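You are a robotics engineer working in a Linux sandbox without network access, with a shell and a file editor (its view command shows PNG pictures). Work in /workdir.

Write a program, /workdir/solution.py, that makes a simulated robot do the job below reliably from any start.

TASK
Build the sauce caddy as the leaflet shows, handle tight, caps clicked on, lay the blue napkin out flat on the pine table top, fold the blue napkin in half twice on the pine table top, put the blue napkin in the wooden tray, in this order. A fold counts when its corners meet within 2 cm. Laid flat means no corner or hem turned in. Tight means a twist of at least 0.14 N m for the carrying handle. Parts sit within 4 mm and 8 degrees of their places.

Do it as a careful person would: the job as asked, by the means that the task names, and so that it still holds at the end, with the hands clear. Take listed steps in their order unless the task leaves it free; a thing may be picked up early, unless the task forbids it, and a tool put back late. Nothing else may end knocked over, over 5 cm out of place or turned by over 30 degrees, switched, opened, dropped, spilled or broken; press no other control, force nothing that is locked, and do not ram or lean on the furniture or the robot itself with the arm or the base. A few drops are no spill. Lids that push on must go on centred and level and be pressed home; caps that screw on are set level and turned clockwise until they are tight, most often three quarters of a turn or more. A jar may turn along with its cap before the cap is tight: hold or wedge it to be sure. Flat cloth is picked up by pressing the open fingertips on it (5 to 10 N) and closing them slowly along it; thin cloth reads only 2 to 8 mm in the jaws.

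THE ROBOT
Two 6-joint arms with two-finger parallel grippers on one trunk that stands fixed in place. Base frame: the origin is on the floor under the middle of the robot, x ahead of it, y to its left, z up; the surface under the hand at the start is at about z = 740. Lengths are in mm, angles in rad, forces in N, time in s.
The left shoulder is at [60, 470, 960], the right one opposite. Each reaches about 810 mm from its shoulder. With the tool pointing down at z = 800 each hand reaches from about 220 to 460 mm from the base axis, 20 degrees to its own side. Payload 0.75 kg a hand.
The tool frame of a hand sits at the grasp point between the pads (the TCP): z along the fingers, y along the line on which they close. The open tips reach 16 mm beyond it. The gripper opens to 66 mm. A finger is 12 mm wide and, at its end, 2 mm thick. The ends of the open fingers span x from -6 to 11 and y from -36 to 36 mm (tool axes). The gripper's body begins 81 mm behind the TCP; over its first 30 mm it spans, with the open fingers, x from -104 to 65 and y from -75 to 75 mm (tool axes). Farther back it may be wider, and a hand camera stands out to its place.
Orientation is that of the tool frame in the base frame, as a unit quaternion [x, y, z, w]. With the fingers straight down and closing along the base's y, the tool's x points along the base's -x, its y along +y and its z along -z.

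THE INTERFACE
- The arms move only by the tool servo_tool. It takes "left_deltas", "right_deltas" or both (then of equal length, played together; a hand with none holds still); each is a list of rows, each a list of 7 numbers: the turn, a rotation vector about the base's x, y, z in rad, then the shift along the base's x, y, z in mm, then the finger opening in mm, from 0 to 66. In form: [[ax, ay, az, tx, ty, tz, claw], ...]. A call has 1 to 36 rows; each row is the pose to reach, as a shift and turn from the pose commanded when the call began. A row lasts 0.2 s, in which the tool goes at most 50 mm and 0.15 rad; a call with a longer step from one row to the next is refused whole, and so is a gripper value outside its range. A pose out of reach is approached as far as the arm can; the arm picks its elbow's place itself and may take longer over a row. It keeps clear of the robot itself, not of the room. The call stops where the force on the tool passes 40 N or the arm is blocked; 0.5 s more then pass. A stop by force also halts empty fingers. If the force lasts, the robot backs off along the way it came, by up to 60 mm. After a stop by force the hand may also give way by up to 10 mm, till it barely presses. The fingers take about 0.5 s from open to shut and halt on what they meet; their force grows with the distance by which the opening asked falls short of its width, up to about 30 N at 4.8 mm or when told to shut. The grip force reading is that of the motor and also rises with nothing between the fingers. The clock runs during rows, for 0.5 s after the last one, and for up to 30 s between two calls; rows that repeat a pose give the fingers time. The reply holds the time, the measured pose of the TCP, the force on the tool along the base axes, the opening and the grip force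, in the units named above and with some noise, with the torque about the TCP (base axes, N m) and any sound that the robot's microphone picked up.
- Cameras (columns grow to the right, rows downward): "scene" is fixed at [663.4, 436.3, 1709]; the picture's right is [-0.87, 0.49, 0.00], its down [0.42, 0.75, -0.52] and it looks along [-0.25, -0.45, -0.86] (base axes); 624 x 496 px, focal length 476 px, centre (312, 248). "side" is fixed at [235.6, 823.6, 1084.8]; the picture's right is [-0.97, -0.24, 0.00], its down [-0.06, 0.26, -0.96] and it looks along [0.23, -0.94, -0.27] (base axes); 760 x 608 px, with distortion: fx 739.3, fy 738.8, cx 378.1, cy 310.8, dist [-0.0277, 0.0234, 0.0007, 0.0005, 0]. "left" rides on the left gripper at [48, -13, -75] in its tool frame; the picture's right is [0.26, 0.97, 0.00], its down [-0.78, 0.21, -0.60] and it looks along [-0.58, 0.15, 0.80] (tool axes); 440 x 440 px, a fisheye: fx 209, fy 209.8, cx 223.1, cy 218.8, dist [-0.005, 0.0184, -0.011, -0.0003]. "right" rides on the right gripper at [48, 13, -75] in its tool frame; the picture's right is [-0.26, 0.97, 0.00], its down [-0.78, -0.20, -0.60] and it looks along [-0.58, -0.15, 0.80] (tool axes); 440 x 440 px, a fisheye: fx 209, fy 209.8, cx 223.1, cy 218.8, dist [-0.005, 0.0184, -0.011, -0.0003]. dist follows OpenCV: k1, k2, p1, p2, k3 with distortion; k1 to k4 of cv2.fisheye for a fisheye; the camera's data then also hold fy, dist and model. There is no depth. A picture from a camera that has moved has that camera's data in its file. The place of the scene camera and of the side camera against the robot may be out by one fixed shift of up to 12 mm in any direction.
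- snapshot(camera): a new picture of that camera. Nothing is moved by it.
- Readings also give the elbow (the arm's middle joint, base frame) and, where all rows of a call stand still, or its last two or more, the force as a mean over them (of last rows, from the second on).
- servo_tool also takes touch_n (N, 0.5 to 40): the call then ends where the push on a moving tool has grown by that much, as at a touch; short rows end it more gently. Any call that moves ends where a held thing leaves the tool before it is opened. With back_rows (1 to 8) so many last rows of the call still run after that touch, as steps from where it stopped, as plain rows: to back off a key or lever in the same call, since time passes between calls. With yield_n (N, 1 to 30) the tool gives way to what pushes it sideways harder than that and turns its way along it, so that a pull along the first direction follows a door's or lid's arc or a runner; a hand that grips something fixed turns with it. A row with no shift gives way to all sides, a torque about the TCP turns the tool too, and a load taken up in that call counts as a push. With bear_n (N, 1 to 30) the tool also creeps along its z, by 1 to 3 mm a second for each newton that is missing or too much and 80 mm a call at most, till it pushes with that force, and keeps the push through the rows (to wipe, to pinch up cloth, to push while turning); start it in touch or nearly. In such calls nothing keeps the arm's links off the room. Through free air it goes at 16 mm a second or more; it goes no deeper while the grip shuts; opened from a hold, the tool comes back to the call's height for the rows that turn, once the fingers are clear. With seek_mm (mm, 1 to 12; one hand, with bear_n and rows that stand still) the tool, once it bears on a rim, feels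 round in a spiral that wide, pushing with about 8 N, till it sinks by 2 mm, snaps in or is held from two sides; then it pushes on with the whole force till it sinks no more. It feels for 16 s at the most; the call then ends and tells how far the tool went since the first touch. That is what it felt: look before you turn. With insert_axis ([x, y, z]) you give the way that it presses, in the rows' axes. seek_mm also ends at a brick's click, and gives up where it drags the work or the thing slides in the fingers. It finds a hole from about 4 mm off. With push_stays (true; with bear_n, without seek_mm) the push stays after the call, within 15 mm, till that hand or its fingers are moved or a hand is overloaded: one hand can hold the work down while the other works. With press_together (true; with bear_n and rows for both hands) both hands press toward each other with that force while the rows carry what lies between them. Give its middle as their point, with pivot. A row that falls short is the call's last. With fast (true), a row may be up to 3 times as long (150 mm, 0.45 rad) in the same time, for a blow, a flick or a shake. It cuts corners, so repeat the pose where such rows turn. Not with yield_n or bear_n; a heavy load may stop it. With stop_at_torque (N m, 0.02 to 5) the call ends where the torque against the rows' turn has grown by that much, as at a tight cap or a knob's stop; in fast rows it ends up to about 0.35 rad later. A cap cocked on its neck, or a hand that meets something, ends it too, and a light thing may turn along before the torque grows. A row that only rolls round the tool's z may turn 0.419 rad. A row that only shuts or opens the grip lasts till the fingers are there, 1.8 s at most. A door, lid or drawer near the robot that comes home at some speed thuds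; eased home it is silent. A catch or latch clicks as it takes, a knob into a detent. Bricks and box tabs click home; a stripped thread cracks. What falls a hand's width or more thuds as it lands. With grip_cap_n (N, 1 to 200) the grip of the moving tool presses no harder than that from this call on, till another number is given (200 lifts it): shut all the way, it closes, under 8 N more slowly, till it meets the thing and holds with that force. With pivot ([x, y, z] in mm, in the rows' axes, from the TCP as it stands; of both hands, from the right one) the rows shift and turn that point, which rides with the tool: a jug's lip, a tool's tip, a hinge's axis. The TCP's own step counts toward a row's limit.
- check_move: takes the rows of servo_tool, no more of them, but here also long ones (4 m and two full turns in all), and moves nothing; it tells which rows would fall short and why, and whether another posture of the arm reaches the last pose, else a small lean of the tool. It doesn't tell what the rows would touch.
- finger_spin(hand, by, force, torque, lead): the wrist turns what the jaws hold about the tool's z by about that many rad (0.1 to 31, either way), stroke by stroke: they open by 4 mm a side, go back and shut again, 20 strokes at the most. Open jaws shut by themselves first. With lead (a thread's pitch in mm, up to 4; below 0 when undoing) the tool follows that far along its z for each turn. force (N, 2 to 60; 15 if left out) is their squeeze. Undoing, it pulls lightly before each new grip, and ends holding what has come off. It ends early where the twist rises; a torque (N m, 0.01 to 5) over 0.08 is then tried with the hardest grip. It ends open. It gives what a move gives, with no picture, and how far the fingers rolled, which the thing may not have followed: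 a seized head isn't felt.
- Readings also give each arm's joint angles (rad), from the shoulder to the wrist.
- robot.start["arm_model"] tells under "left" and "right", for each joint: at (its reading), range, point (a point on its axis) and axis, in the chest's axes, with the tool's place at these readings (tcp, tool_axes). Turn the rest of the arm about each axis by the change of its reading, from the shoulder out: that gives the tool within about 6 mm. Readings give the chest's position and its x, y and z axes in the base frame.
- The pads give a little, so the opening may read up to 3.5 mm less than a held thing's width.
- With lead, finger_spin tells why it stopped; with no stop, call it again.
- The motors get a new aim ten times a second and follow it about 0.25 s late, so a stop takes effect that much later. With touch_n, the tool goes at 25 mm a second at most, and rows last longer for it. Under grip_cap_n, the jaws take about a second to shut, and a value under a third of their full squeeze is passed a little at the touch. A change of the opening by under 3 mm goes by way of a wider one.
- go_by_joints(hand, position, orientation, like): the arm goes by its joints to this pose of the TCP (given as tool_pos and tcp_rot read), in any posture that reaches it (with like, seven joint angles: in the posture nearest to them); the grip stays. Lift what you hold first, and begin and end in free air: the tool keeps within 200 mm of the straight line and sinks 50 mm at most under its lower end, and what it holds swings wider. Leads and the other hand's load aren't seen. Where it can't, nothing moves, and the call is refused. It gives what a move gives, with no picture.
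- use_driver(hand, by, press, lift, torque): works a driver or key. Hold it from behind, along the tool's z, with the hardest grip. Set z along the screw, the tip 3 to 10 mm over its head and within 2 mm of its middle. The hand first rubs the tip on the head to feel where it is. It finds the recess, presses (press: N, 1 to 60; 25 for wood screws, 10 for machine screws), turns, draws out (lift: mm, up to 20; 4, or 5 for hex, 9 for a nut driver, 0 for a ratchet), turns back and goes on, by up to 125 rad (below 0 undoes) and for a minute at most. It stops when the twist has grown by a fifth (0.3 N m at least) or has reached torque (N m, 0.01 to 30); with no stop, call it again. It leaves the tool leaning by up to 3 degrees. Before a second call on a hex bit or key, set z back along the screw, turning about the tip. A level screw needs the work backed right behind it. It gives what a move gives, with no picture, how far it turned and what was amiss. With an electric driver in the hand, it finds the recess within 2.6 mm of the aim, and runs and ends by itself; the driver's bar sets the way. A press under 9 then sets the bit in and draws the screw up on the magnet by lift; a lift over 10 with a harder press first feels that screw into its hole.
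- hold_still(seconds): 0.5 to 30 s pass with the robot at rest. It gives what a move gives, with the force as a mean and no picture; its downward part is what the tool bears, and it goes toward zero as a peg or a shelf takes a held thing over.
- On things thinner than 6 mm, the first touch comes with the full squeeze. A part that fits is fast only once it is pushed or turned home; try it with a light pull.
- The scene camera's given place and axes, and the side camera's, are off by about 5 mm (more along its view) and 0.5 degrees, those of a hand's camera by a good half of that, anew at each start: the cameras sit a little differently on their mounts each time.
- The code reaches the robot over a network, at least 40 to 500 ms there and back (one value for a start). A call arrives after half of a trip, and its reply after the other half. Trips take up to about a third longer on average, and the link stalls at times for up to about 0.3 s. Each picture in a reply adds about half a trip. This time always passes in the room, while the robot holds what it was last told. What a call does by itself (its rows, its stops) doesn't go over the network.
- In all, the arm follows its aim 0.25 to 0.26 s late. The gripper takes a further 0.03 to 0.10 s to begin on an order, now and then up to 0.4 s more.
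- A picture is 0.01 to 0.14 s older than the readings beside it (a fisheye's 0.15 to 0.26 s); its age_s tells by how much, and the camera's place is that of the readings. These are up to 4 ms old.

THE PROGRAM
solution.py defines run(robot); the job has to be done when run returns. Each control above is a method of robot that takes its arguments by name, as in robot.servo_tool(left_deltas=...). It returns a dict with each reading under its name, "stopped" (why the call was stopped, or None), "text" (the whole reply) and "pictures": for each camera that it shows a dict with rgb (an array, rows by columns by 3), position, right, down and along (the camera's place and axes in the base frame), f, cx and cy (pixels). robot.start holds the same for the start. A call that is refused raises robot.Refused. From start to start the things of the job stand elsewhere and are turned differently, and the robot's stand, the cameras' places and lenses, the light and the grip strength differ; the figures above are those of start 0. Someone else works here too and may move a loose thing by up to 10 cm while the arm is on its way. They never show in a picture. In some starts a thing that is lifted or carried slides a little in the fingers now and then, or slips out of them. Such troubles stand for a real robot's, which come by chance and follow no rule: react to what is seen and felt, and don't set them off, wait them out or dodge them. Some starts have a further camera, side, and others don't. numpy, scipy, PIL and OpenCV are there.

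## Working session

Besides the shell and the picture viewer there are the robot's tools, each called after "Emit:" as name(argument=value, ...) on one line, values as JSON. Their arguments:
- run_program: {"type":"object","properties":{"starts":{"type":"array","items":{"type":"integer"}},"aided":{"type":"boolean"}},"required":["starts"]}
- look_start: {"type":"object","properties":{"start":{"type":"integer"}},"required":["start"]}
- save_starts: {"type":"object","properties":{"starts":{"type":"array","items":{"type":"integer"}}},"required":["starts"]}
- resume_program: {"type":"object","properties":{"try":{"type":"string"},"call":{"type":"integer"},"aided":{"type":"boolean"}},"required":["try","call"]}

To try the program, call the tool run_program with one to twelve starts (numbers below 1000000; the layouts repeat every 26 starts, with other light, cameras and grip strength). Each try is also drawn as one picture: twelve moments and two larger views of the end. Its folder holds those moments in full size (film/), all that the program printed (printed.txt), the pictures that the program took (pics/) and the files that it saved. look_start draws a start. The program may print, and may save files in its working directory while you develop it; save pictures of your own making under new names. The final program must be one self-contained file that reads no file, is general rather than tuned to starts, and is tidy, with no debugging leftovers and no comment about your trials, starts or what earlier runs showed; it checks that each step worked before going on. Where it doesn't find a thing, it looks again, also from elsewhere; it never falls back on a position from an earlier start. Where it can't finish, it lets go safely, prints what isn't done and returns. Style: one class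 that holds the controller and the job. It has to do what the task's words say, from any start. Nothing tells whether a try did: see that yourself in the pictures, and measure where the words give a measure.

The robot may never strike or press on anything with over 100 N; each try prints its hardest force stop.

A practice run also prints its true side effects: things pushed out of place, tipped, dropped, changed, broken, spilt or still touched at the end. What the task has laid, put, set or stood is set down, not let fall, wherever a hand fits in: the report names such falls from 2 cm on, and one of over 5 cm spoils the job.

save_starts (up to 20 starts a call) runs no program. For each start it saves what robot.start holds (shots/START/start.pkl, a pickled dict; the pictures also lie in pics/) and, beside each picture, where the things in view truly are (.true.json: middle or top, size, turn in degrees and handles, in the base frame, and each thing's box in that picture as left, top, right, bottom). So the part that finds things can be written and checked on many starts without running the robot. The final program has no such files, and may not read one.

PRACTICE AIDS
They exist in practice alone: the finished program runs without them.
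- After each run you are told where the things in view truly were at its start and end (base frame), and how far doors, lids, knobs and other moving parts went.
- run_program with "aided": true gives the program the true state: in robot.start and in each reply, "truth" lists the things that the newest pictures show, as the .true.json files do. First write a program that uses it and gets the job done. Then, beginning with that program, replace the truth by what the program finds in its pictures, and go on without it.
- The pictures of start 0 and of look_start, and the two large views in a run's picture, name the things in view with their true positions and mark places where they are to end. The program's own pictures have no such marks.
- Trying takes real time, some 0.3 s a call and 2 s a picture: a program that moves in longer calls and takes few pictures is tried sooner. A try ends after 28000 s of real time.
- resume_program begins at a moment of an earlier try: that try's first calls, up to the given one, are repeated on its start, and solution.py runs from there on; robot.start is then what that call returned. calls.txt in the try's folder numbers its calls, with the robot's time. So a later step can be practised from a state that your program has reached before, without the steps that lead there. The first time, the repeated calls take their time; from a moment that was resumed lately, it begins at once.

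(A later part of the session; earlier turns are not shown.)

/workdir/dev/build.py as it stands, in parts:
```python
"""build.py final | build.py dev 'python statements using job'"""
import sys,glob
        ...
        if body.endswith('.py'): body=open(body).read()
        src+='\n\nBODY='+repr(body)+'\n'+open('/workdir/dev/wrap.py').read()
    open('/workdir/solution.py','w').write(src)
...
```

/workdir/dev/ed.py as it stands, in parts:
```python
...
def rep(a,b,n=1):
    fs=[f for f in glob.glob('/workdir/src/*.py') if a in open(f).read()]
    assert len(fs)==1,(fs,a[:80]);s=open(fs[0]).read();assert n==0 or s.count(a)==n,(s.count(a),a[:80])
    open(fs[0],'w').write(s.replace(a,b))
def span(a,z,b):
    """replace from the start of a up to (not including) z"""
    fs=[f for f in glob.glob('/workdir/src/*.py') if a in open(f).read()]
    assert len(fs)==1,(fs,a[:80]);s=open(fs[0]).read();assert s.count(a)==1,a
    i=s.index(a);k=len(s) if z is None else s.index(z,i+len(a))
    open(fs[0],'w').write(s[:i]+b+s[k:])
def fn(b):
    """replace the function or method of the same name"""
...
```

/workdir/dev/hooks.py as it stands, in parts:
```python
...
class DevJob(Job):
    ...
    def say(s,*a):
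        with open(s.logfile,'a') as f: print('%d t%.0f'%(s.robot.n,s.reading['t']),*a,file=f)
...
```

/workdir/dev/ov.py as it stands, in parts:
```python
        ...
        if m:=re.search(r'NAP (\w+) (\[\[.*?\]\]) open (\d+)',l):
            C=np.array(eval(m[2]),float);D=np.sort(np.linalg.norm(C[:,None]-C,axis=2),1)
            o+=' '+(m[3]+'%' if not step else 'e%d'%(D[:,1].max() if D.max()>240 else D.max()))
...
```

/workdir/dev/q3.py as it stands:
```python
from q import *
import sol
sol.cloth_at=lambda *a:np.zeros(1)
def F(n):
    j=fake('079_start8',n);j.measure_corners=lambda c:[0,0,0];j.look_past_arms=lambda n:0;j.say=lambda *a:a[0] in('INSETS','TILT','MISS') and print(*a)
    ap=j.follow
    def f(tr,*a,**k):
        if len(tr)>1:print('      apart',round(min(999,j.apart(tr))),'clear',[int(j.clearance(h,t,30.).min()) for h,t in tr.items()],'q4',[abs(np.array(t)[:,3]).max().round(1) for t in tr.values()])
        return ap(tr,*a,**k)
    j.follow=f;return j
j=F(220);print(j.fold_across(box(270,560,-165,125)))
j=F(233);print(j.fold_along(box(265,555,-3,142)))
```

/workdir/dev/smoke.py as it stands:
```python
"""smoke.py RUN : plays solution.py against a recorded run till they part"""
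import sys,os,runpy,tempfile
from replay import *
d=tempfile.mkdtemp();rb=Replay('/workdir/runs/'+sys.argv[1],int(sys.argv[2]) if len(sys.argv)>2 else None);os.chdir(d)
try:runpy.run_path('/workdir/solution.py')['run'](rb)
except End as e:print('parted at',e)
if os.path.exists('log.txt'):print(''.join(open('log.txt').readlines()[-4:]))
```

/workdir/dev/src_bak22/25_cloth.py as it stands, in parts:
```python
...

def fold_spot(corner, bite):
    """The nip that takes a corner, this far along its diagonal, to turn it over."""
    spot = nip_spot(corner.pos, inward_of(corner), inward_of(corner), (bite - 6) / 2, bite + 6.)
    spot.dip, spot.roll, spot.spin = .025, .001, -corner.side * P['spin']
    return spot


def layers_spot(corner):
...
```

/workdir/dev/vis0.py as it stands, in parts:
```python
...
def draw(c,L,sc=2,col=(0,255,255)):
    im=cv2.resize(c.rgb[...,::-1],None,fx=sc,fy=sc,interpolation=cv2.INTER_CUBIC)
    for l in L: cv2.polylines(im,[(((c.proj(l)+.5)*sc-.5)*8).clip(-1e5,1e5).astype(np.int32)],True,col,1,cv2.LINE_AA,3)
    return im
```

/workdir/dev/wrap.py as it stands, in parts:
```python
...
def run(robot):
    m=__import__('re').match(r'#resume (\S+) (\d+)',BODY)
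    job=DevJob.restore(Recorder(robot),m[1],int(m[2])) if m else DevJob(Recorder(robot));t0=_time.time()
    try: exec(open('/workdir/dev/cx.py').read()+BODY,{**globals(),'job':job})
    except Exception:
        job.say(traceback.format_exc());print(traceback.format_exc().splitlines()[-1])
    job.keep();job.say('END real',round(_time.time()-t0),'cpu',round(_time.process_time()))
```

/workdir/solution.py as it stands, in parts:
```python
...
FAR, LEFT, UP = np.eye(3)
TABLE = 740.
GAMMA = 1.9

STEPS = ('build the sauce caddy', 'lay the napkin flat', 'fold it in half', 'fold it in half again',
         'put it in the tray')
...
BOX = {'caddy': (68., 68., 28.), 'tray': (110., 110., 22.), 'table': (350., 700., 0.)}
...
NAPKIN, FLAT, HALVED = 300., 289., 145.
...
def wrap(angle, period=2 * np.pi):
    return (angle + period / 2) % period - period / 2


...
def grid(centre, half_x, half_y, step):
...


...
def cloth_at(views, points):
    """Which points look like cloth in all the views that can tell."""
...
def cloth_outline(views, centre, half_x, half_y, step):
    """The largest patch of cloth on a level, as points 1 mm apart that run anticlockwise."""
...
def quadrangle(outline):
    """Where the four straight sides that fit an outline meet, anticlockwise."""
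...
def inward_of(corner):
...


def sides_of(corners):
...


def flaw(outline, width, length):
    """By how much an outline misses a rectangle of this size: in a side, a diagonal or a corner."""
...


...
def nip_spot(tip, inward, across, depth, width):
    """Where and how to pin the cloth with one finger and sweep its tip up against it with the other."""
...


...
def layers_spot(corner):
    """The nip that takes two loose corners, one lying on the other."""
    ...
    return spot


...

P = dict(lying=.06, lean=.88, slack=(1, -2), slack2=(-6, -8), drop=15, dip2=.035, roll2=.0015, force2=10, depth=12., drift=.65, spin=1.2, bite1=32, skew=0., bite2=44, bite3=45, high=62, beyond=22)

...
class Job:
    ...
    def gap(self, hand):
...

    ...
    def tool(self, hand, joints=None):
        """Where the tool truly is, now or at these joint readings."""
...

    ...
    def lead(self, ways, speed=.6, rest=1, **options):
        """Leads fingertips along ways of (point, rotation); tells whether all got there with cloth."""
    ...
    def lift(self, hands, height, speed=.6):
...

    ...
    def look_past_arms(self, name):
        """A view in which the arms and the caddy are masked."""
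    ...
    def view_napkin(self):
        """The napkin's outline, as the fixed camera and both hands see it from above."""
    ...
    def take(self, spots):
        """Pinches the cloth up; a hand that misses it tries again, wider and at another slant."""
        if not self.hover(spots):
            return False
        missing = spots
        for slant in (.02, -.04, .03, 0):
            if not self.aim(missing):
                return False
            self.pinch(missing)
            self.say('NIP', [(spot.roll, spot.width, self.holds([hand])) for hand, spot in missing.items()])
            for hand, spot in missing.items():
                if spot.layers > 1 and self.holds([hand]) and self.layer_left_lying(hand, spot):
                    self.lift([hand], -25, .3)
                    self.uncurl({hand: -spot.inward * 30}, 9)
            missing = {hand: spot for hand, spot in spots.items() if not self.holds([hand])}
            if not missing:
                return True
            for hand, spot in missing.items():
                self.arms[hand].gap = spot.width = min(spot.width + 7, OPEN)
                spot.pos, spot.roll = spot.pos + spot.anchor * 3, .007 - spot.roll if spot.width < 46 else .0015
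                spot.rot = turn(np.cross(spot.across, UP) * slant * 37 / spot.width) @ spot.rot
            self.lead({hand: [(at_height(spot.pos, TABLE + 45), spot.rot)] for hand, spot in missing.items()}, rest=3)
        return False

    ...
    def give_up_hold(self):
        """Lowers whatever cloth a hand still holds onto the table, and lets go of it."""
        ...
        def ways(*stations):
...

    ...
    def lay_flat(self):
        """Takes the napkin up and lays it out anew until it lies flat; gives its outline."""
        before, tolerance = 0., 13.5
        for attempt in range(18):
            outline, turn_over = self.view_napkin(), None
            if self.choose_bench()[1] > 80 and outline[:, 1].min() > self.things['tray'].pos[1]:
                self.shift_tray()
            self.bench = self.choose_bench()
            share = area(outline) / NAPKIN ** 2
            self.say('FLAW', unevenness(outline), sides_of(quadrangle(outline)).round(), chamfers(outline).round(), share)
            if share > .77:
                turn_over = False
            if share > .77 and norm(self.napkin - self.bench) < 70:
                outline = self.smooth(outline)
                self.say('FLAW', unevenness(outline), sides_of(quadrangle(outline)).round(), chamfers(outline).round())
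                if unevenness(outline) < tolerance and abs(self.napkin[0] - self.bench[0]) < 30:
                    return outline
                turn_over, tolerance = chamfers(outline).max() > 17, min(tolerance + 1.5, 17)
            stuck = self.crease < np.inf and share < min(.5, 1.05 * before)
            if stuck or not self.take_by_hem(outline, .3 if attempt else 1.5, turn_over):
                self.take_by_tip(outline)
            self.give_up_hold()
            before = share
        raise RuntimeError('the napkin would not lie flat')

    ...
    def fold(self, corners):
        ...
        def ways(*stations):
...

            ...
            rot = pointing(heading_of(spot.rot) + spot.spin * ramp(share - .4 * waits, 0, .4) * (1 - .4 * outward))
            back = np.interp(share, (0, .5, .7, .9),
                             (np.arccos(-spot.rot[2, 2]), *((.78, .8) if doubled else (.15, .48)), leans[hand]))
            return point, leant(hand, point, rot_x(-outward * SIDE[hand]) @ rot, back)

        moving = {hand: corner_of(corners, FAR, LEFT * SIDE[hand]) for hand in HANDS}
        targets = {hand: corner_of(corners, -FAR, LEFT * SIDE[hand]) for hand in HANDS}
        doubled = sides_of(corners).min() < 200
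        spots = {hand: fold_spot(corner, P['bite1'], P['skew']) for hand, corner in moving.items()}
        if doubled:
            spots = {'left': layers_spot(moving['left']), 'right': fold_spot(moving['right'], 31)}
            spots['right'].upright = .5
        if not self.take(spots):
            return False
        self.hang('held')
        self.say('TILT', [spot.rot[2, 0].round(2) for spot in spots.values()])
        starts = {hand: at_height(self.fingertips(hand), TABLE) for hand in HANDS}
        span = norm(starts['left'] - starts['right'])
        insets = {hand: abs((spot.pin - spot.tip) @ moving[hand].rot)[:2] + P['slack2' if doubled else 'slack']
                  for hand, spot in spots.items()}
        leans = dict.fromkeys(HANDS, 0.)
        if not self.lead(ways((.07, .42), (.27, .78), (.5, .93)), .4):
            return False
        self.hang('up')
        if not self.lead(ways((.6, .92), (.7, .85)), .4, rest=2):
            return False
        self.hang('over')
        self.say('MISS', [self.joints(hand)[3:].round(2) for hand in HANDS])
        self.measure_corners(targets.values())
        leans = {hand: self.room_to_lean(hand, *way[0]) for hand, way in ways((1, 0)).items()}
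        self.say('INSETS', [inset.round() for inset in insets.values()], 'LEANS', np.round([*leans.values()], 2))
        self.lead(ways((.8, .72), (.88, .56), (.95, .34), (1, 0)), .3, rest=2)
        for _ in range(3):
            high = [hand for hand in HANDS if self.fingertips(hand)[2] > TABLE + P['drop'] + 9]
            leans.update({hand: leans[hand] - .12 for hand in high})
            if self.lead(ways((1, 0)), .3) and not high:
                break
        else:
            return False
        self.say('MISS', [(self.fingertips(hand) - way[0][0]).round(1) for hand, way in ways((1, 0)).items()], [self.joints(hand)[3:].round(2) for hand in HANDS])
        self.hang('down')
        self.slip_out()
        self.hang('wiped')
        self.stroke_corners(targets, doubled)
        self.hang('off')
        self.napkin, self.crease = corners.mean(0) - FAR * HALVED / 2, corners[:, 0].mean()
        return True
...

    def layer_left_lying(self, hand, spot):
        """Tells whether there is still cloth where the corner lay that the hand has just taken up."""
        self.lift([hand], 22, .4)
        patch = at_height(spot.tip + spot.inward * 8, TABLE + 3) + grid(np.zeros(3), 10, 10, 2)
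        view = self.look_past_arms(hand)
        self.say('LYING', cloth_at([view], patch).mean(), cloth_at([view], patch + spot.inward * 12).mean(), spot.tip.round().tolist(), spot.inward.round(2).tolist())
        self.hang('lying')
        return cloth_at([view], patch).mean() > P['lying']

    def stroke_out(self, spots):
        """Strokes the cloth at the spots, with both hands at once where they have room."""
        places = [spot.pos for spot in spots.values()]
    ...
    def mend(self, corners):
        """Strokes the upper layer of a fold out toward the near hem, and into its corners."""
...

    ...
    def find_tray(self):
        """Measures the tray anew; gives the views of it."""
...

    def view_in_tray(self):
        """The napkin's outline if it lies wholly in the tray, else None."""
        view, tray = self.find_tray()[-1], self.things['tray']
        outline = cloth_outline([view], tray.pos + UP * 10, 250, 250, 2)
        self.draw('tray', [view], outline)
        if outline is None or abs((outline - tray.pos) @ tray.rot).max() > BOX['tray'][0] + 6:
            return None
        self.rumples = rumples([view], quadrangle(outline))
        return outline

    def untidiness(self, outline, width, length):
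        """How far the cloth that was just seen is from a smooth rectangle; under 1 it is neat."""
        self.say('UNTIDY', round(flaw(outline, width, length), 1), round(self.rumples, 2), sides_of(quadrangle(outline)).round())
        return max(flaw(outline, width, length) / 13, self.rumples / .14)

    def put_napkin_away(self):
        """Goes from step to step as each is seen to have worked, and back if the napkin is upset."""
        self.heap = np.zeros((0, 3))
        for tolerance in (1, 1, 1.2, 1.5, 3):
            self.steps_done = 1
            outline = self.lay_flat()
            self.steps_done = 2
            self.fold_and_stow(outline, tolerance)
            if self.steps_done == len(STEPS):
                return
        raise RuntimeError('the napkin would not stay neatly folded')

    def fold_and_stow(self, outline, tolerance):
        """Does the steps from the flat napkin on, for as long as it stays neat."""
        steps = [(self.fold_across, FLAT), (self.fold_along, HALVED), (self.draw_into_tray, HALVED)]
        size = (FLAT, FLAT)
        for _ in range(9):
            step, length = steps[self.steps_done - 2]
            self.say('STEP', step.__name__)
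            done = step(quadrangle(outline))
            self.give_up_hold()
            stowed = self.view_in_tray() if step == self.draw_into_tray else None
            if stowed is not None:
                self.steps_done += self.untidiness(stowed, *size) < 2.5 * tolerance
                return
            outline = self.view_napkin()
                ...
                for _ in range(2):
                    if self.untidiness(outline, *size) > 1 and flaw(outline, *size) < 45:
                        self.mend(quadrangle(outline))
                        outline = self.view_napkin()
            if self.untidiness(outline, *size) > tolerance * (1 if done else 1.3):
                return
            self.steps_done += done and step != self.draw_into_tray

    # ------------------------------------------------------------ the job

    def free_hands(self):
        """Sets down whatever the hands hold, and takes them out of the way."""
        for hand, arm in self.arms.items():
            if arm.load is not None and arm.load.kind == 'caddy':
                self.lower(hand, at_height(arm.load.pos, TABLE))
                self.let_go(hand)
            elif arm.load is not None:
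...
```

```bash
cd /workdir/dev; cp -r ../src src_bak23; cat > e3.py <<'E'
from ed import *
fn('''
    def layer_left_lying(self, hand, spot):
        """Tells whether cloth shows beside the outer finger, where the corners lay that it has swept up."""
        self.lift([hand], 22, .4)
        pos, rot = self.tool(hand)
        patch = grid((10, -12 * np.sign(rot[:, 1] @ spot.inward), 16), 1.5, 7, .5) @ rot.T + pos
        share = cloth_at([self.look_past_arms(hand)], patch).mean()
        self.say('LYING', share)
        self.hang('lying')
        return share > .2
''')
rep("""            missing = {hand: spot for hand, spot in spots.items() if not self.holds([hand])}
""","""            missing = {hand: spot for hand, spot in missing.items() if not self.holds([hand], 1.)}
""")
fn('''
    def holds(self, hands, thickness=.5):
        return all(self.gap(hand) > thickness and self.arms[hand].gap == 0 for hand in hands)
''')
rep("""        if not self.lead(ways((.07, .42), (.27, .78), (.5, .93)), .4):
            return False
        self.hang('up')
        if not self.lead(ways((.6, .92), (.7, .85)), .4, rest=2):
            return False
        self.hang('over')
""","""        for stations in (((.07, .42), (.27, .78), (.5, .93)), ((.6, .92), (.7, .85))):
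            if not self.lead(ways(*stations), .4, rest=2) and not (doubled and self.holds(['left'])):
                return False
            self.hang('up')
""")
rep("""            if self.lead(ways((1, 0)), .3) and not high:
                break
""","""            self.lead(ways((1, 0)), .3)
            if not high:
                break
""")
rep("fold_spot(corner, P['bite1'], P['skew'])","fold_spot(corner, 31)")
rep("""            spots = {'left': layers_spot(moving['left']), 'right': fold_spot(moving['right'], 31)}
            spots['right'].upright = .5
""","""            spots['left'], spots['right'].upright = layers_spot(moving['left']), .5
""")
fn('''
def fold_spot(corner, bite):
    """The nip that takes a corner, this far along its diagonal, to turn it over."""
    spot = nip_spot(corner.pos, inward_of(corner), inward_of(corner), (bite - 6) / 2, bite + 6.)
    spot.dip, spot.roll, spot.spin = .025, .001, -corner.side * P['spin']
    return spot
''')
rep("lying=.06, lean=.88, slack=(1, -2), slack2=(-6, -8),","lean=.88, slack=(3, -2), slack2=(-3, -5),")
rep(" bite1=32, skew=0.,","")
span("    def view_in_tray(self):","    # ------------------------------------------------------------ the job",'''    def view_in_tray(self):
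        """The napkin's outline if it lies wholly in the tray, else None."""
        view, tray = self.find_tray()[-1], self.things['tray']
        outline = cloth_outline([view], tray.pos + UP * 10, 250, 250, 2)
        self.draw('tray', [view], outline)
        if outline is None or abs((outline - tray.pos) @ tray.rot).max() > BOX['tray'][0] + 6:
            return None
        return outline

    def untidiness(self, outline, width, length):
        """How far the cloth that was just seen is from a smooth rectangle; under 1 it is neat."""
        self.say('UNTIDY', round(flaw(outline, width, length), 1), round(self.rumples, 2), sides_of(quadrangle(outline)).round())
        return max(flaw(outline, width, length) / (16 if width == length else 12), self.rumples / .15)

    def put_napkin_away(self):
        """Goes from step to step as each is seen to have worked, and starts over if the napkin is upset."""
        self.heap = np.zeros((0, 3))
        while self.steps_done < len(STEPS):
            if self.reading['t'] > TIME_LIMIT - 250:
                raise RuntimeError('the napkin would not stay neatly folded')
            self.steps_done = 1
            outline = self.lay_flat()
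            self.steps_done = 2
            self.fold_and_stow(outline)

    def fold_and_stow(self, outline):
        """Does the steps from the flat napkin on, for as long as it stays neat."""
        steps = [(self.fold_across, FLAT), (self.fold_along, HALVED), (self.draw_into_tray, HALVED)]
        size = (FLAT, FLAT)
        for _ in range(7):
            step, length = steps[self.steps_done - 2]
            self.say('STEP', step.__name__)
            folded = step(quadrangle(outline)) and step != self.draw_into_tray
            self.give_up_hold()
            stowed = self.view_in_tray() if step == self.draw_into_tray else None
            if stowed is not None:
                self.say('UNTIDY', round(flaw(stowed, *size), 1), 0)
                self.steps_done += int(flaw(stowed, *size) < 32)
                return
            outline = self.view_napkin()
            size = (HALVED, length) if folded else size
            for _ in range(2 * folded):
                if self.untidiness(outline, *size) > 1 and flaw(outline, *size) < 30:
                    self.mend(quadrangle(outline))
                    outline = self.view_napkin()
            if self.untidiness(outline, *size) > (1.15 if folded else 1.8):
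                return
            self.steps_done += folded

''')
rep("        for attempt in range(18):\n            outline, turn_over","        while self.reading['t'] < TIME_LIMIT:\n            outline, turn_over")
rep(".3 if attempt else 1.5",".3 if before else 1.5")
rep("GAMMA = 1.9\n","GAMMA = 1.9\nTIME_LIMIT = 2400.  # After this many seconds the napkin is not taken up anew.\n")
E
python3 e3.py; python3 build.py; cat cx.py | head -5; wc cx.py
python3 - <<'E'
s=open('build.py').read()
s=s.replace("open('/workdir/dev/wrap.py').read()","open('/workdir/dev/wrap.py').read().replace(\"exec(open('/workdir/dev/hooks.py').read())\",open('/workdir/dev/hooks.py').read().replace(\"open('/workdir/dev/traced.txt').read()\",repr(open('/workdir/dev/traced.txt').read()))).replace(\"open('/workdir/dev/cx.py').read()+\",'')")
open('build.py','w').write(s)
s=open('ov.py').read()
s=s.replace("C=np.array(eval(m[2]),float);D","C=np.array(eval(m[2]),float)[:,:2];D")
open('ov.py','w').write(s)
E
echo "shift_tray draw_into_tray" >> traced.txt
cat > full.py <<'E'
job.run.__func__.__globals__['TIME_LIMIT']=1700
job.run()
E
python3 build.py dev full.py; grep -n "open(" ../solution.py; sed -i 's/^sol.cloth_at.*//' q3.py; sed -i 's/j.look_past_arms=lambda n:0;/j.layer_left_lying=lambda *a:0;/' q3.py; timeout 250 python3 q3.py | grep -E "True|False|LIMIT|Error"; python3 smoke.py 056_start8 | tail -3; grep -n "def build_caddy" -A40 ../src/80_caddy.py
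```

```text
1 0 1 cx.py
2508:        s.rb=rb;s.start=rb.start;s.Refused=rb.Refused;s.f=open('rec.pkl','wb');s.n=0;s.put('start',{},rb.start)
2524:        with open(s.logfile,'a') as f: print('%d t%.0f'%(s.robot.n,s.reading['t']),*a,file=f)
2531:        f=open(f'/workdir/runs/{run}/states.pkl','rb')
2542:            with open('states.pkl','ab') as f:pickle.dump((s.robot.n,s.dump()),f)
True
True
27 t38 > pick (right,handle,0.30)
30 t63   measure handle [ 526.1 -262.   740. ] d [0.2 0.5 0. ] axis [-0.  0.] share 0.85 [T [523.0, -261.0] z[740.0, 882.0] tilt 0 yaw -173.0]

351:    def build_caddy(self):
352-        """Fits the parts in the leaflet's three steps; one that gives trouble is tried again later."""
353-        for kinds, join in ((['handle'], self.screw_on), (['salt', 'bottle'], self.put_in_well),
354-                            (['cap'], self.click_on)):
355-            parts = [thing for thing in self.things.values() if thing.kind in kinds]
356-            for _ in range(2):
357-                parts = [part for part in parts if part.fitted or not self.attempt(self.fit, part, join)]
358-            if parts:
359-                raise RuntimeError('not fitted: ' + ', '.join(part.name for part in parts))
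360-            if 'handle' in kinds:
361-                self.attempt(self.make_room)
362-
```

Emit:
run_program(starts=[78,57,58,59,63,64,65,66,68,69,73,72], aided=true)

```text
start 78: the program ran to its end; ended at 1686 s after 861 calls; force stops 1, the hardest at 40 N; side effects: none; picture: runs/097_start78/film.png
truly, at the start (base frame, mm): sauce caddy middle [406.0, 265.0, 760.0], turned -23.0 degrees; red squeeze bottle middle [547.0, 212.0, 787.0], turned -126.0 degrees; yellow squeeze bottle middle [523.0, 109.0, 787.0], turned 123.0 degrees; green squeeze bottle middle [616.0, 304.0, 787.0], turned 75.0 degrees; salt shaker middle [754.0, -396.0, 778.0], turned 108.0 degrees; carrying handle middle [587.0, -167.0, 811.0], turned 38.0 degrees; red nozzle cap middle [348.0, -31.0, 756.0], turned 163.0 degrees; yellow nozzle cap middle [612.0, -5.0, 756.0], turned -83.0 degrees; green nozzle cap middle [533.0, 290.0, 756.0], turned 134.0 degrees; blue napkin middle [478.0, -108.0, 759.0], its own corners [[446.0, -89.0, 741.0], [471.0, -203.0, 743.0], [496.0, -9.0, 759.0], [458.0, -22.0, 740.0]], 22% lying open; pine table top top [590.0, -100.0, 740.0], turned 90.0 degrees; tray top [413.0, -430.0, 745.0], turned -114.0 degrees; wooden tray middle [413.0, -430.0, 751.0], turned -114.0 degrees
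truly, at the end (base frame, mm): sauce caddy middle [392.0, 449.0, 760.0], turned -23.0 degrees; yellow squeeze bottle middle [439.0, 467.0, 795.0], turned 14.0 degrees; green squeeze bottle middle [344.0, 431.0, 795.0], turned 115.0 degrees; salt shaker middle [411.0, 403.0, 786.0], turned -43.0 degrees; carrying handle middle [392.0, 449.0, 839.0], turned 93.0 degrees; yellow nozzle cap middle [439.0, 467.0, 848.0], turned 166.0 degrees; green nozzle cap middle [344.0, 431.0, 848.0], turned 178.0 degrees; blue napkin middle [416.0, 60.0, 745.0], its own corners [[483.0, 110.0, 741.0], [511.0, 74.0, 741.0], [284.0, 132.0, 741.0], [293.0, 157.0, 746.0]], 46% lying open; pine table top top [590.0, -100.0, 740.0], turned 90.0 degrees; tray top [413.0, -430.0, 745.0], turned -114.0 degrees; wooden tray middle [413.0, -430.0, 751.0], turned -114.0 degrees
Trouble: the napkin would not stay neatly folded.
Not done: fold it in half again; put it in the tray

start 57: the program ran to its end; ended at 1632 s after 758 calls; force stops 0; side effects: none; picture: runs/097_start57/film.png
truly, at the start (base frame, mm): sauce caddy middle [414.0, 178.0, 760.0], turned 87.0 degrees; red squeeze bottle middle [284.0, 174.0, 787.0], turned 86.0 degrees; yellow squeeze bottle middle [620.0, 332.0, 787.0], turned 36.0 degrees; green squeeze bottle middle [419.0, 355.0, 787.0], turned -117.0 degrees; salt shaker middle [559.0, -157.0, 778.0], turned -142.0 degrees; carrying handle middle [511.0, -81.0, 811.0], turned -44.0 degrees; red nozzle cap middle [563.0, 141.0, 756.0], turned -122.0 degrees; yellow nozzle cap middle [553.0, 259.0, 756.0], turned 80.0 degrees; green nozzle cap middle [492.0, 336.0, 756.0], turned 131.0 degrees; blue napkin middle [454.0, -25.0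, 763.0], its own corners [[427.0, -1.0, 748.0], [433.0, -114.0, 742.0], [406.0, -41.0, 791.0], [463.0, 78.0, 741.0]], 20% lying open; pine table top top [540.0, -50.0, 740.0], turned 90.0 degrees; tray top [549.0, -399.0, 745.0], turned 69.0 degrees
truly, at the end (base frame, mm): sauce caddy middle [354.0, 497.0, 760.0], turned 77.0 degrees; red squeeze bottle middle [311.0, 470.0, 795.0], turned 176.0 degrees; yellow squeeze bottle middle [326.0, 540.0, 795.0], turned -9.0 degrees; green squeeze bottle middle [380.0, 453.0, 795.0], turned 18.0 degrees; salt shaker middle [398.0, 524.0, 786.0], turned 156.0 degrees; carrying handle middle [354.0, 497.0, 839.0], turned -9.0 degrees; red nozzle cap middle [311.0, 470.0, 848.0], turned -58.0 degrees; yellow nozzle cap middle [326.0, 540.0, 848.0], turned 43.0 degrees; green nozzle cap middle [380.0, 453.0, 848.0], turned -95.0 degrees; blue napkin middle [555.0, -395.0, 748.0], its own corners [[514.0, -303.0, 752.0], [517.0, -302.0, 746.0], [522.0, -310.0, 756.0], [518.0, -311.0, 758.0]], 26% lying open; pine table top top [540.0, -50.0, 740.0], turned 90.0 degrees; tray top [549.0, -399.0, 745.0], turned 69.0 degrees
All done.

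start 58: the program ran to its end; ended at 806 s after 407 calls; force stops 0; side effects: none; picture: runs/097_start58/film.png
truly, at the start (base frame, mm): sauce caddy middle [332.0, 147.0, 760.0], turned 0.0 degrees; red squeeze bottle middle [508.0, 284.0, 787.0], turned 77.0 degrees; yellow squeeze bottle middle [372.0, 290.0, 787.0], turned 173.0 degrees; green squeeze bottle middle [746.0, 416.0, 787.0], turned 117.0 degrees; salt shaker middle [458.0, -160.0, 778.0], turned 164.0 degrees; carrying handle middle [676.0, -158.0, 811.0], turned -141.0 degrees; red nozzle cap middle [356.0, 431.0, 756.0], turned 18.0 degrees; yellow nozzle cap middle [642.0, 122.0, 756.0], turned -143.0 degrees; green nozzle cap middle [588.0, -18.0, 756.0], turned 115.0 degrees; blue napkin middle [461.0, 52.0, 760.0], its own corners [[459.0, 68.0, 741.0], [435.0, -57.0, 743.0], [431.0, 90.0, 774.0], [502.0, 148.0, 741.0]], 23% lying open; pine table top top [590.0, 0.0, 740.0], turned 90.0 degrees; tray top [535.0, -458.0, 745.0], turned 94.0 degrees
truly, at the end (base frame, mm): sauce caddy middle [494.0, 497.0, 760.0], turned 0.0 degrees; red squeeze bottle middle [458.0, 534.0, 795.0], turned 65.0 degrees; yellow squeeze bottle middle [384.0, 148.0, 788.0], turned -79.0 degrees; green squeeze bottle middle [458.0, 462.0, 795.0], turned -177.0 degrees; salt shaker middle [531.0, 461.0, 786.0], turned -22.0 degrees; carrying handle middle [494.0, 497.0, 839.0], turned -158.0 degrees; red nozzle cap middle [356.0, 431.0, 756.0], turned 18.0 degrees; yellow nozzle cap middle [642.0, 122.0, 756.0], turned -143.0 degrees; green nozzle cap middle [588.0, -18.0, 756.0], turned 115.0 degrees; blue napkin middle [461.0, 52.0, 760.0], its own corners [[459.0, 68.0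, 741.0], [435.0, -57.0, 743.0], [431.0, 90.0, 774.0], [502.0, 148.0, 741.0]], 23% lying open; pine table top top [590.0, 0.0, 740.0], turned 90.0 degrees; tray top [535.0, -458.0, 745.0], turned 94.0 degrees; wooden tray middle [535.0, -458.0, 751.0], turned 94.0 degrees
Trouble: the yellow bottle would not go on.
Trouble: the yellow bottle would not go on.
Trouble: not fitted: yellow bottle.
Not done: build the sauce caddy; lay the napkin flat; fold it in half; fold it in half again; put it in the tray

start 59: the program ran to its end; ended at 1132 s after 549 calls; force stops 0; side effects: none; picture: runs/097_start59/film.png
truly, at the start (base frame, mm): sauce caddy middle [416.0, 334.0, 760.0], turned 137.0 degrees; red squeeze bottle middle [416.0, 43.0, 787.0], turned -87.0 degrees; yellow squeeze bottle middle [578.0, -65.0, 787.0], turned -80.0 degrees; green squeeze bottle middle [323.0, 43.0, 787.0], turned -55.0 degrees; salt shaker middle [682.0, -517.0, 778.0], turned -93.0 degrees; carrying handle middle [649.0, -326.0, 811.0], turned 35.0 degrees; red nozzle cap middle [594.0, 40.0, 756.0], turned 161.0 degrees; yellow nozzle cap middle [357.0, -39.0, 756.0], turned 171.0 degrees; green nozzle cap middle [488.0, 160.0, 756.0], turned -55.0 degrees; blue napkin middle [470.0, -105.0, 759.0], its own corners [[441.0, -81.0, 741.0], [450.0, -188.0, 742.0], [422.0, -67.0, 763.0], [438.0, -17.0, 741.0]], 19% lying open; pine table top top [590.0, -100.0, 740.0], turned 90.0 degrees; tray top [466.0, -341.0, 745.0], turned -83.0 degrees; wooden tray middle [466.0, -341.0, 751.0], turned -83.0 degrees
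truly, at the end (base frame, mm): sauce caddy middle [393.0, 450.0, 760.0], turned 137.0 degrees; red squeeze bottle middle [394.0, 400.0, 795.0], turned 56.0 degrees; yellow squeeze bottle middle [342.0, 448.0, 795.0], turned -101.0 degrees; green squeeze bottle middle [442.0, 451.0, 795.0], turned -165.0 degrees; salt shaker middle [391.0, 502.0, 786.0], turned -30.0 degrees; carrying handle middle [393.0, 450.0, 839.0], turned 143.0 degrees; red nozzle cap middle [394.0, 400.0, 848.0], turned -67.0 degrees; yellow nozzle cap middle [342.0, 448.0, 848.0], turned -133.0 degrees; green nozzle cap middle [442.0, 451.0, 848.0], turned 176.0 degrees; blue napkin middle [464.0, -338.0, 749.0], its own corners [[524.0, -250.0, 750.0], [516.0, -249.0, 746.0], [518.0, -267.0, 751.0], [513.0, -262.0, 753.0]], 26% lying open; pine table top top [590.0, -100.0, 740.0], turned 90.0 degrees; tray top [466.0, -341.0, 745.0], turned -83.0 degrees; wooden tray middle [466.0, -341.0, 751.0], turned -83.0 degrees
All done.

start 63: the program ran to its end; ended at 1348 s after 662 calls; force stops 0; side effects: none; picture: runs/097_start63/film.png
truly, at the start (base frame, mm): sauce caddy middle [378.0, 71.0, 760.0], turned 1.0 degrees; red squeeze bottle middle [545.0, 250.0, 787.0], turned 95.0 degrees; yellow squeeze bottle middle [495.0, 365.0, 787.0], turned 167.0 degrees; green squeeze bottle middle [521.0, 52.0, 787.0], turned -62.0 degrees; salt shaker middle [605.0, -282.0, 778.0], turned -14.0 degrees; carrying handle middle [645.0, -218.0, 811.0], turned 158.0 degrees; red nozzle cap middle [589.0, 31.0, 756.0], turned 16.0 degrees; yellow nozzle cap middle [574.0, 339.0, 756.0], turned 34.0 degrees; green nozzle cap middle [424.0, 309.0, 756.0], turned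 -134.0 degrees; blue napkin middle [507.0, -166.0, 760.0], its own corners [[476.0, -137.0, 746.0], [478.0, -247.0, 743.0], [489.0, -150.0, 796.0], [500.0, -73.0, 741.0]], 21% lying open; pine table top top [590.0, -100.0, 740.0], turned 90.0 degrees; tray top [378.0, -429.0, 745.0], turned -90.0 degrees; wooden tray middle [378.0, -429.0, 751.0], turned -90.0 degrees
truly, at the end (base frame, mm): sauce caddy middle [382.0, 456.0, 760.0], turned 0.0 degrees; red squeeze bottle middle [345.0, 491.0, 795.0], turned 76.0 degrees; yellow squeeze bottle middle [418.0, 492.0, 795.0], turned 50.0 degrees; green squeeze bottle middle [346.0, 421.0, 795.0], turned 28.0 degrees; salt shaker middle [417.0, 420.0, 786.0], turned 174.0 degrees; carrying handle middle [382.0, 456.0, 839.0], turned -169.0 degrees; red nozzle cap middle [345.0, 491.0, 848.0], turned -2.0 degrees; yellow nozzle cap middle [418.0, 492.0, 848.0], turned -86.0 degrees; green nozzle cap middle [346.0, 421.0, 848.0], turned -127.0 degrees; blue napkin middle [362.0, -429.0, 749.0], its own corners [[428.0, -361.0, 756.0], [420.0, -356.0, 760.0], [413.0, -349.0, 751.0], [426.0, -357.0, 746.0]], 25% lying open; pine table top top [590.0, -100.0, 740.0], turned 90.0 degrees; tray top [378.0, -429.0, 745.0], turned -90.0 degrees; wooden tray middle [378.0, -429.0, 751.0], turned -90.0 degrees
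All done.

start 64: the program ran to its end; ended at 1141 s after 553 calls; force stops 0; side effects: none; picture: runs/097_start64/film.png
truly, at the start (base frame, mm): sauce caddy middle [385.0, 264.0, 760.0], turned 43.0 degrees; red squeeze bottle middle [612.0, 162.0, 787.0], turned 177.0 degrees; yellow squeeze bottle middle [553.0, 280.0, 787.0], turned -71.0 degrees; green squeeze bottle middle [578.0, 383.0, 787.0], turned -167.0 degrees; salt shaker middle [680.0, -349.0, 778.0], turned -66.0 degrees; carrying handle middle [568.0, -152.0, 811.0], turned 57.0 degrees; red nozzle cap middle [363.0, -67.0, 756.0], turned -46.0 degrees; yellow nozzle cap middle [518.0, 54.0, 756.0], turned -111.0 degrees; green nozzle cap middle [568.0, -37.0, 756.0], turned 127.0 degrees; blue napkin middle [478.0, -91.0, 759.0], its own corners [[439.0, -83.0, 745.0], [450.0, -179.0, 742.0], [446.0, -17.0, 769.0], [460.0, -2.0, 741.0]], 19% lying open; pine table top top [590.0, -100.0, 740.0], turned 90.0 degrees; tray top [399.0, -343.0, 745.0], turned -6.0 degrees; wooden tray middle [399.0, -343.0, 751.0], turned -6.0 degrees
truly, at the end (base frame, mm): sauce caddy middle [392.0, 448.0, 760.0], turned 44.0 degrees; red squeeze bottle middle [340.0, 449.0, 795.0], turned -159.0 degrees; yellow squeeze bottle middle [392.0, 499.0, 795.0], turned -135.0 degrees; green squeeze bottle middle [390.0, 397.0, 795.0], turned -80.0 degrees; salt shaker middle [442.0, 448.0, 786.0], turned -165.0 degrees; carrying handle middle [392.0, 448.0, 839.0], turned 108.0 degrees; red nozzle cap middle [340.0, 449.0, 848.0], turned 10.0 degrees; yellow nozzle cap middle [392.0, 499.0, 848.0], turned -139.0 degrees; green nozzle cap middle [390.0, 397.0, 848.0], turned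 -97.0 degrees; blue napkin middle [383.0, -343.0, 749.0], its own corners [[446.0, -265.0, 752.0], [452.0, -272.0, 752.0], [450.0, -272.0, 746.0], [448.0, -279.0, 761.0]], 25% lying open; pine table top top [590.0, -100.0, 740.0], turned 90.0 degrees; tray top [399.0, -344.0, 745.0], turned -6.0 degrees; wooden tray middle [399.0, -344.0, 751.0], turned -6.0 degrees
All done.

start 65: the program ran to its end; ended at 1105 s after 514 calls; force stops 0; side effects: none; picture: runs/097_start65/film.png
truly, at the start (base frame, mm): sauce caddy middle [387.0, 182.0, 760.0], turned -30.0 degrees; red squeeze bottle middle [573.0, -59.0, 787.0], turned 173.0 degrees; yellow squeeze bottle middle [657.0, 457.0, 787.0], turned -124.0 degrees; green squeeze bottle middle [619.0, 74.0, 787.0], turned -65.0 degrees; salt shaker middle [418.0, -170.0, 778.0], turned -167.0 degrees; carrying handle middle [592.0, -425.0, 811.0], turned -85.0 degrees; red nozzle cap middle [562.0, 369.0, 756.0], turned 42.0 degrees; yellow nozzle cap middle [533.0, 41.0, 756.0], turned -20.0 degrees; green nozzle cap middle [528.0, 171.0, 756.0], turned 79.0 degrees; blue napkin middle [449.0, -38.0, 764.0], its own corners [[436.0, -11.0, 747.0], [447.0, -109.0, 741.0], [426.0, 11.0, 788.0], [436.0, 69.0, 741.0]], 18% lying open; pine table top top [590.0, -50.0, 740.0], turned 90.0 degrees; tray top [425.0, -433.0, 745.0], turned -80.0 degrees; wooden tray middle [425.0, -433.0, 751.0], turned -80.0 degrees
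truly, at the end (base frame, mm): sauce caddy middle [397.0, 473.0, 760.0], turned -30.0 degrees; red squeeze bottle middle [383.0, 522.0, 795.0], turned 135.0 degrees; yellow squeeze bottle middle [445.0, 486.0, 795.0], turned 75.0 degrees; green squeeze bottle middle [348.0, 460.0, 795.0], turned -49.0 degrees; salt shaker middle [411.0, 422.0, 786.0], turned 7.0 degrees; carrying handle middle [397.0, 473.0, 839.0], turned -13.0 degrees; red nozzle cap middle [383.0, 522.0, 848.0], turned -15.0 degrees; yellow nozzle cap middle [445.0, 486.0, 848.0], turned -95.0 degrees; green nozzle cap middle [348.0, 460.0, 848.0], turned 122.0 degrees; blue napkin middle [412.0, -427.0, 748.0], its own corners [[459.0, -336.0, 761.0], [465.0, -336.0, 753.0], [443.0, -349.0, 754.0], [440.0, -344.0, 755.0]], 28% lying open; pine table top top [590.0, -50.0, 740.0], turned 90.0 degrees; tray top [425.0, -433.0, 745.0], turned -80.0 degrees; wooden tray middle [425.0, -433.0, 751.0], turned -80.0 degrees
All done.

start 66: the program ran to its end; ended at 1614 s after 655 calls; force stops 0; side effects: none; picture: runs/097_start66/film.png
truly, at the start (base frame, mm): sauce caddy middle [391.0, 381.0, 760.0], turned 90.0 degrees; red squeeze bottle middle [310.0, 147.0, 787.0], turned 15.0 degrees; yellow squeeze bottle middle [574.0, 395.0, 787.0], turned -29.0 degrees; green squeeze bottle middle [592.0, 273.0, 787.0], turned 32.0 degrees; salt shaker middle [577.0, -10.0, 778.0], turned 149.0 degrees; carrying handle middle [319.0, -113.0, 811.0], turned 15.0 degrees; red nozzle cap middle [653.0, 418.0, 756.0], turned 121.0 degrees; yellow nozzle cap middle [528.0, 206.0, 756.0], turned -79.0 degrees; green nozzle cap middle [529.0, 97.0, 756.0], turned 78.0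 degrees; blue napkin middle [485.0, -38.0, 758.0], its own corners [[450.0, -38.0, 752.0], [460.0, -127.0, 742.0], [442.0, 30.0, 770.0], [485.0, 47.0, 740.0]], 19% lying open; pine table top top [590.0, 0.0, 740.0], turned 90.0 degrees; tray top [474.0, -403.0, 745.0], turned -86.0 degrees
truly, at the end (base frame, mm): sauce caddy middle [391.0, 477.0, 760.0], turned 89.0 degrees; red squeeze bottle middle [354.0, 442.0, 795.0], turned 110.0 degrees; yellow squeeze bottle middle [354.0, 514.0, 795.0], turned -56.0 degrees; green squeeze bottle middle [425.0, 440.0, 795.0], turned -179.0 degrees; salt shaker middle [428.0, 513.0, 786.0], turned 64.0 degrees; carrying handle middle [391.0, 477.0, 839.0], turned 80.0 degrees; red nozzle cap middle [354.0, 442.0, 848.0], turned 167.0 degrees; yellow nozzle cap middle [354.0, 514.0, 848.0], turned -84.0 degrees; green nozzle cap middle [425.0, 440.0, 848.0], turned -83.0 degrees; blue napkin middle [335.0, -29.0, 743.0], its own corners [[232.0, -149.0, 743.0], [242.0, -153.0, 749.0], [316.0, 125.0, 743.0], [296.0, 128.0, 741.0]], 50% lying open; pine table top top [590.0, 0.0, 740.0], turned 90.0 degrees; tray top [474.0, -403.0, 745.0], turned -86.0 degrees; wooden tray middle [474.0, -403.0, 751.0], turned -86.0 degrees
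Trouble: the napkin would not stay neatly folded.
Not done: fold it in half; fold it in half again; put it in the tray

start 68: the program ran to its end; ended at 1522 s after 667 calls; force stops 1, the hardest at 40 N; side effects: none; picture: runs/097_start68/film.png
truly, at the start (base frame, mm): sauce caddy middle [363.0, 178.0, 760.0], turned -6.0 degrees; red squeeze bottle middle [609.0, 236.0, 787.0], turned -6.0 degrees; yellow squeeze bottle middle [580.0, 150.0, 787.0], turned 103.0 degrees; green squeeze bottle middle [587.0, 64.0, 787.0], turned 111.0 degrees; salt shaker middle [685.0, -239.0, 778.0], turned 22.0 degrees; carrying handle middle [588.0, -112.0, 811.0], turned 143.0 degrees; red nozzle cap middle [523.0, 303.0, 756.0], turned 91.0 degrees; yellow nozzle cap middle [390.0, 41.0, 756.0], turned 170.0 degrees; green nozzle cap middle [410.0, -54.0, 756.0], turned 94.0 degrees; blue napkin middle [473.0, -130.0, 762.0], its own corners [[444.0, -110.0, 749.0], [445.0, -211.0, 743.0], [453.0, -119.0, 787.0], [476.0, -27.0, 741.0]], 20% lying open; pine table top top [590.0, -100.0, 740.0], turned 90.0 degrees; tray top [456.0, -428.0, 745.0], turned -122.0 degrees; wooden tray middle [456.0, -428.0, 751.0], turned -122.0 degrees
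truly, at the end (base frame, mm): sauce caddy middle [391.0, 448.0, 760.0], turned -7.0 degrees; red squeeze bottle middle [359.0, 488.0, 795.0], turned -28.0 degrees; yellow squeeze bottle middle [430.0, 480.0, 795.0], turned 7.0 degrees; green squeeze bottle middle [350.0, 418.0, 795.0], turned -162.0 degrees; salt shaker middle [421.0, 408.0, 786.0], turned -150.0 degrees; carrying handle middle [391.0, 448.0, 839.0], turned -176.0 degrees; red nozzle cap middle [359.0, 488.0, 848.0], turned 66.0 degrees; yellow nozzle cap middle [430.0, 480.0, 848.0], turned 89.0 degrees; green nozzle cap middle [350.0, 418.0, 848.0], turned -175.0 degrees; blue napkin middle [322.0, -17.0, 742.0], its own corners [[281.0, 137.0, 741.0], [244.0, -151.0, 741.0], [249.0, -160.0, 746.0], [256.0, 124.0, 746.0]], 50% lying open; pine table top top [590.0, -100.0, 740.0], turned 90.0 degrees; tray top [456.0, -428.0, 745.0], turned -122.0 degrees; wooden tray middle [456.0, -428.0, 751.0], turned -122.0 degrees
Trouble: the napkin would not stay neatly folded.
Not done: fold it in half; fold it in half again; put it in the tray

start 69: the program ran to its end; ended at 1072 s after 550 calls; force stops 0; side effects: none; picture: runs/097_start69/film.png
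truly, at the start (base frame, mm): sauce caddy middle [441.0, 328.0, 760.0], turned -90.0 degrees; red squeeze bottle middle [591.0, 390.0, 787.0], turned 53.0 degrees; yellow squeeze bottle middle [397.0, 54.0, 787.0], turned 6.0 degrees; green squeeze bottle middle [538.0, 40.0, 787.0], turned -92.0 degrees; salt shaker middle [475.0, -187.0, 778.0], turned -69.0 degrees; carrying handle middle [572.0, -95.0, 811.0], turned 30.0 degrees; red nozzle cap middle [462.0, 111.0, 756.0], turned 157.0 degrees; yellow nozzle cap middle [560.0, 100.0, 756.0], turned 163.0 degrees; green nozzle cap middle [617.0, 69.0, 756.0], turned 116.0 degrees; blue napkin middle [466.0, -13.0, 764.0], its own corners [[432.0, 18.0, 741.0], [469.0, -99.0, 743.0], [468.0, -44.0, 780.0], [473.0, 97.0, 741.0]], 20% lying open; pine table top top [590.0, -50.0, 740.0], turned 90.0 degrees; tray top [548.0, -403.0, 745.0], turned 157.0 degrees
truly, at the end (base frame, mm): sauce caddy middle [393.0, 480.0, 760.0], turned -100.0 degrees; red squeeze bottle middle [433.0, 509.0, 795.0], turned -83.0 degrees; yellow squeeze bottle middle [421.0, 439.0, 795.0], turned 171.0 degrees; green squeeze bottle middle [363.0, 523.0, 795.0], turned -99.0 degrees; salt shaker middle [351.0, 450.0, 786.0], turned 84.0 degrees; carrying handle middle [393.0, 480.0, 839.0], turned 77.0 degrees; red nozzle cap middle [433.0, 509.0, 848.0], turned 100.0 degrees; yellow nozzle cap middle [421.0, 439.0, 848.0], turned -45.0 degrees; green nozzle cap middle [363.0, 523.0, 848.0], turned 70.0 degrees; blue napkin middle [537.0, -410.0, 748.0], its own corners [[484.0, -326.0, 750.0], [486.0, -326.0, 746.0], [489.0, -328.0, 756.0], [486.0, -330.0, 751.0]], 26% lying open; pine table top top [590.0, -50.0, 740.0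], turned 90.0 degrees; tray top [548.0, -403.0, 745.0], turned 157.0 degrees; wooden tray middle [548.0, -403.0, 751.0], turned 157.0 degrees
All done.

start 73: the program ran to its end; ended at 1307 s after 586 calls; force stops 0; side effects: none; picture: runs/097_start73/film.png
truly, at the start (base frame, mm): sauce caddy middle [356.0, 178.0, 760.0], turned 96.0 degrees; red squeeze bottle middle [483.0, 232.0, 787.0], turned 59.0 degrees; yellow squeeze bottle middle [425.0, 345.0, 787.0], turned 21.0 degrees; green squeeze bottle middle [591.0, 224.0, 787.0], turned 6.0 degrees; salt shaker middle [616.0, -339.0, 778.0], turned 141.0 degrees; carrying handle middle [478.0, -255.0, 811.0], turned 2.0 degrees; red nozzle cap middle [549.0, 70.0, 756.0], turned -59.0 degrees; yellow nozzle cap middle [627.0, 327.0, 756.0], turned 100.0 degrees; green nozzle cap middle [386.0, -1.0, 756.0], turned -176.0 degrees; blue napkin middle [478.0, -1.0, 760.0], its own corners [[436.0, 13.0, 741.0], [462.0, -84.0, 743.0], [498.0, 87.0, 762.0], [475.0, 89.0, 741.0]], 21% lying open; pine table top top [590.0, -50.0, 740.0], turned 90.0 degrees; tray top [388.0, -413.0, 745.0], turned -91.0 degrees; wooden tray middle [388.0, -413.0, 751.0], turned -91.0 degrees
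truly, at the end (base frame, mm): sauce caddy middle [392.0, 497.0, 760.0], turned 93.0 degrees; red squeeze bottle middle [357.0, 459.0, 795.0], turned 132.0 degrees; yellow squeeze bottle middle [353.0, 530.0, 795.0], turned 6.0 degrees; green squeeze bottle middle [429.0, 462.0, 795.0], turned 166.0 degrees; salt shaker middle [427.0, 533.0, 786.0], turned 164.0 degrees; carrying handle middle [392.0, 497.0, 839.0], turned 48.0 degrees; red nozzle cap middle [357.0, 459.0, 848.0], turned -22.0 degrees; yellow nozzle cap middle [353.0, 530.0, 848.0], turned 81.0 degrees; green nozzle cap middle [429.0, 462.0, 848.0], turned -17.0 degrees; blue napkin middle [384.0, -417.0, 749.0], its own corners [[457.0, -349.0, 746.0], [448.0, -361.0, 763.0], [457.0, -345.0, 747.0], [456.0, -351.0, 747.0]], 26% lying open; pine table top top [590.0, -50.0, 740.0], turned 90.0 degrees; tray top [388.0, -413.0, 745.0], turned -91.0 degrees; wooden tray middle [388.0, -413.0, 751.0], turned -91.0 degrees
All done.

start 72: the program ran to its end; ended at 1739 s after 785 calls; force stops 0; side effects: sc tray tipped; picture: runs/097_start72/film.png
truly, at the start (base frame, mm): sauce caddy middle [339.0, 420.0, 760.0], turned -105.0 degrees; red squeeze bottle middle [486.0, 490.0, 787.0], turned -92.0 degrees; yellow squeeze bottle middle [332.0, 267.0, 787.0], turned 39.0 degrees; green squeeze bottle middle [320.0, 561.0, 787.0], turned 34.0 degrees; salt shaker middle [678.0, -213.0, 778.0], turned -81.0 degrees; carrying handle middle [686.0, 12.0, 811.0], turned 149.0 degrees; red nozzle cap middle [548.0, 367.0, 756.0], turned 171.0 degrees; yellow nozzle cap middle [501.0, 174.0, 756.0], turned -64.0 degrees; green nozzle cap middle [583.0, 263.0, 756.0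], turned 128.0 degrees; blue napkin middle [383.0, 47.0, 770.0], its own corners [[385.0, 62.0, 741.0], [402.0, -56.0, 750.0], [362.0, 97.0, 783.0], [408.0, 145.0, 741.0]], 15% lying open; pine table top top [540.0, 100.0, 740.0], turned 90.0 degrees; tray top [420.0, -124.0, 745.0], turned -78.0 degrees; wooden tray middle [420.0, -124.0, 751.0], turned -78.0 degrees; leaflet middle [732.0, 272.0, 873.0], turned -90.0 degrees
truly, at the end (base frame, mm): sauce caddy middle [452.0, 646.0, 760.0], turned -111.0 degrees; red squeeze bottle middle [498.0, 667.0, 795.0], turned 125.0 degrees; yellow squeeze bottle middle [472.0, 600.0, 795.0], turned -177.0 degrees; green squeeze bottle middle [430.0, 692.0, 795.0], turned -45.0 degrees; salt shaker middle [405.0, 625.0, 786.0], turned 26.0 degrees; carrying handle middle [452.0, 646.0, 839.0], turned 155.0 degrees; red nozzle cap middle [498.0, 667.0, 848.0], turned 43.0 degrees; yellow nozzle cap middle [473.0, 600.0, 848.0], turned 77.0 degrees; green nozzle cap middle [430.0, 692.0, 848.0], turned 76.0 degrees; blue napkin middle [391.0, 95.0, 742.0], its own corners [[270.0, -59.0, 741.0], [537.0, -27.0, 751.0], [521.0, 250.0, 751.0], [269.0, 198.0, 754.0]], 93% lying open; pine table top top [540.0, 100.0, 740.0], turned 90.0 degrees; tray top [357.0, -223.0, 757.0], turned -177.0 degrees
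Trouble: the napkin would not lie flat.
Not done: lay the napkin flat; fold it in half; fold it in half again; put it in the tray
```

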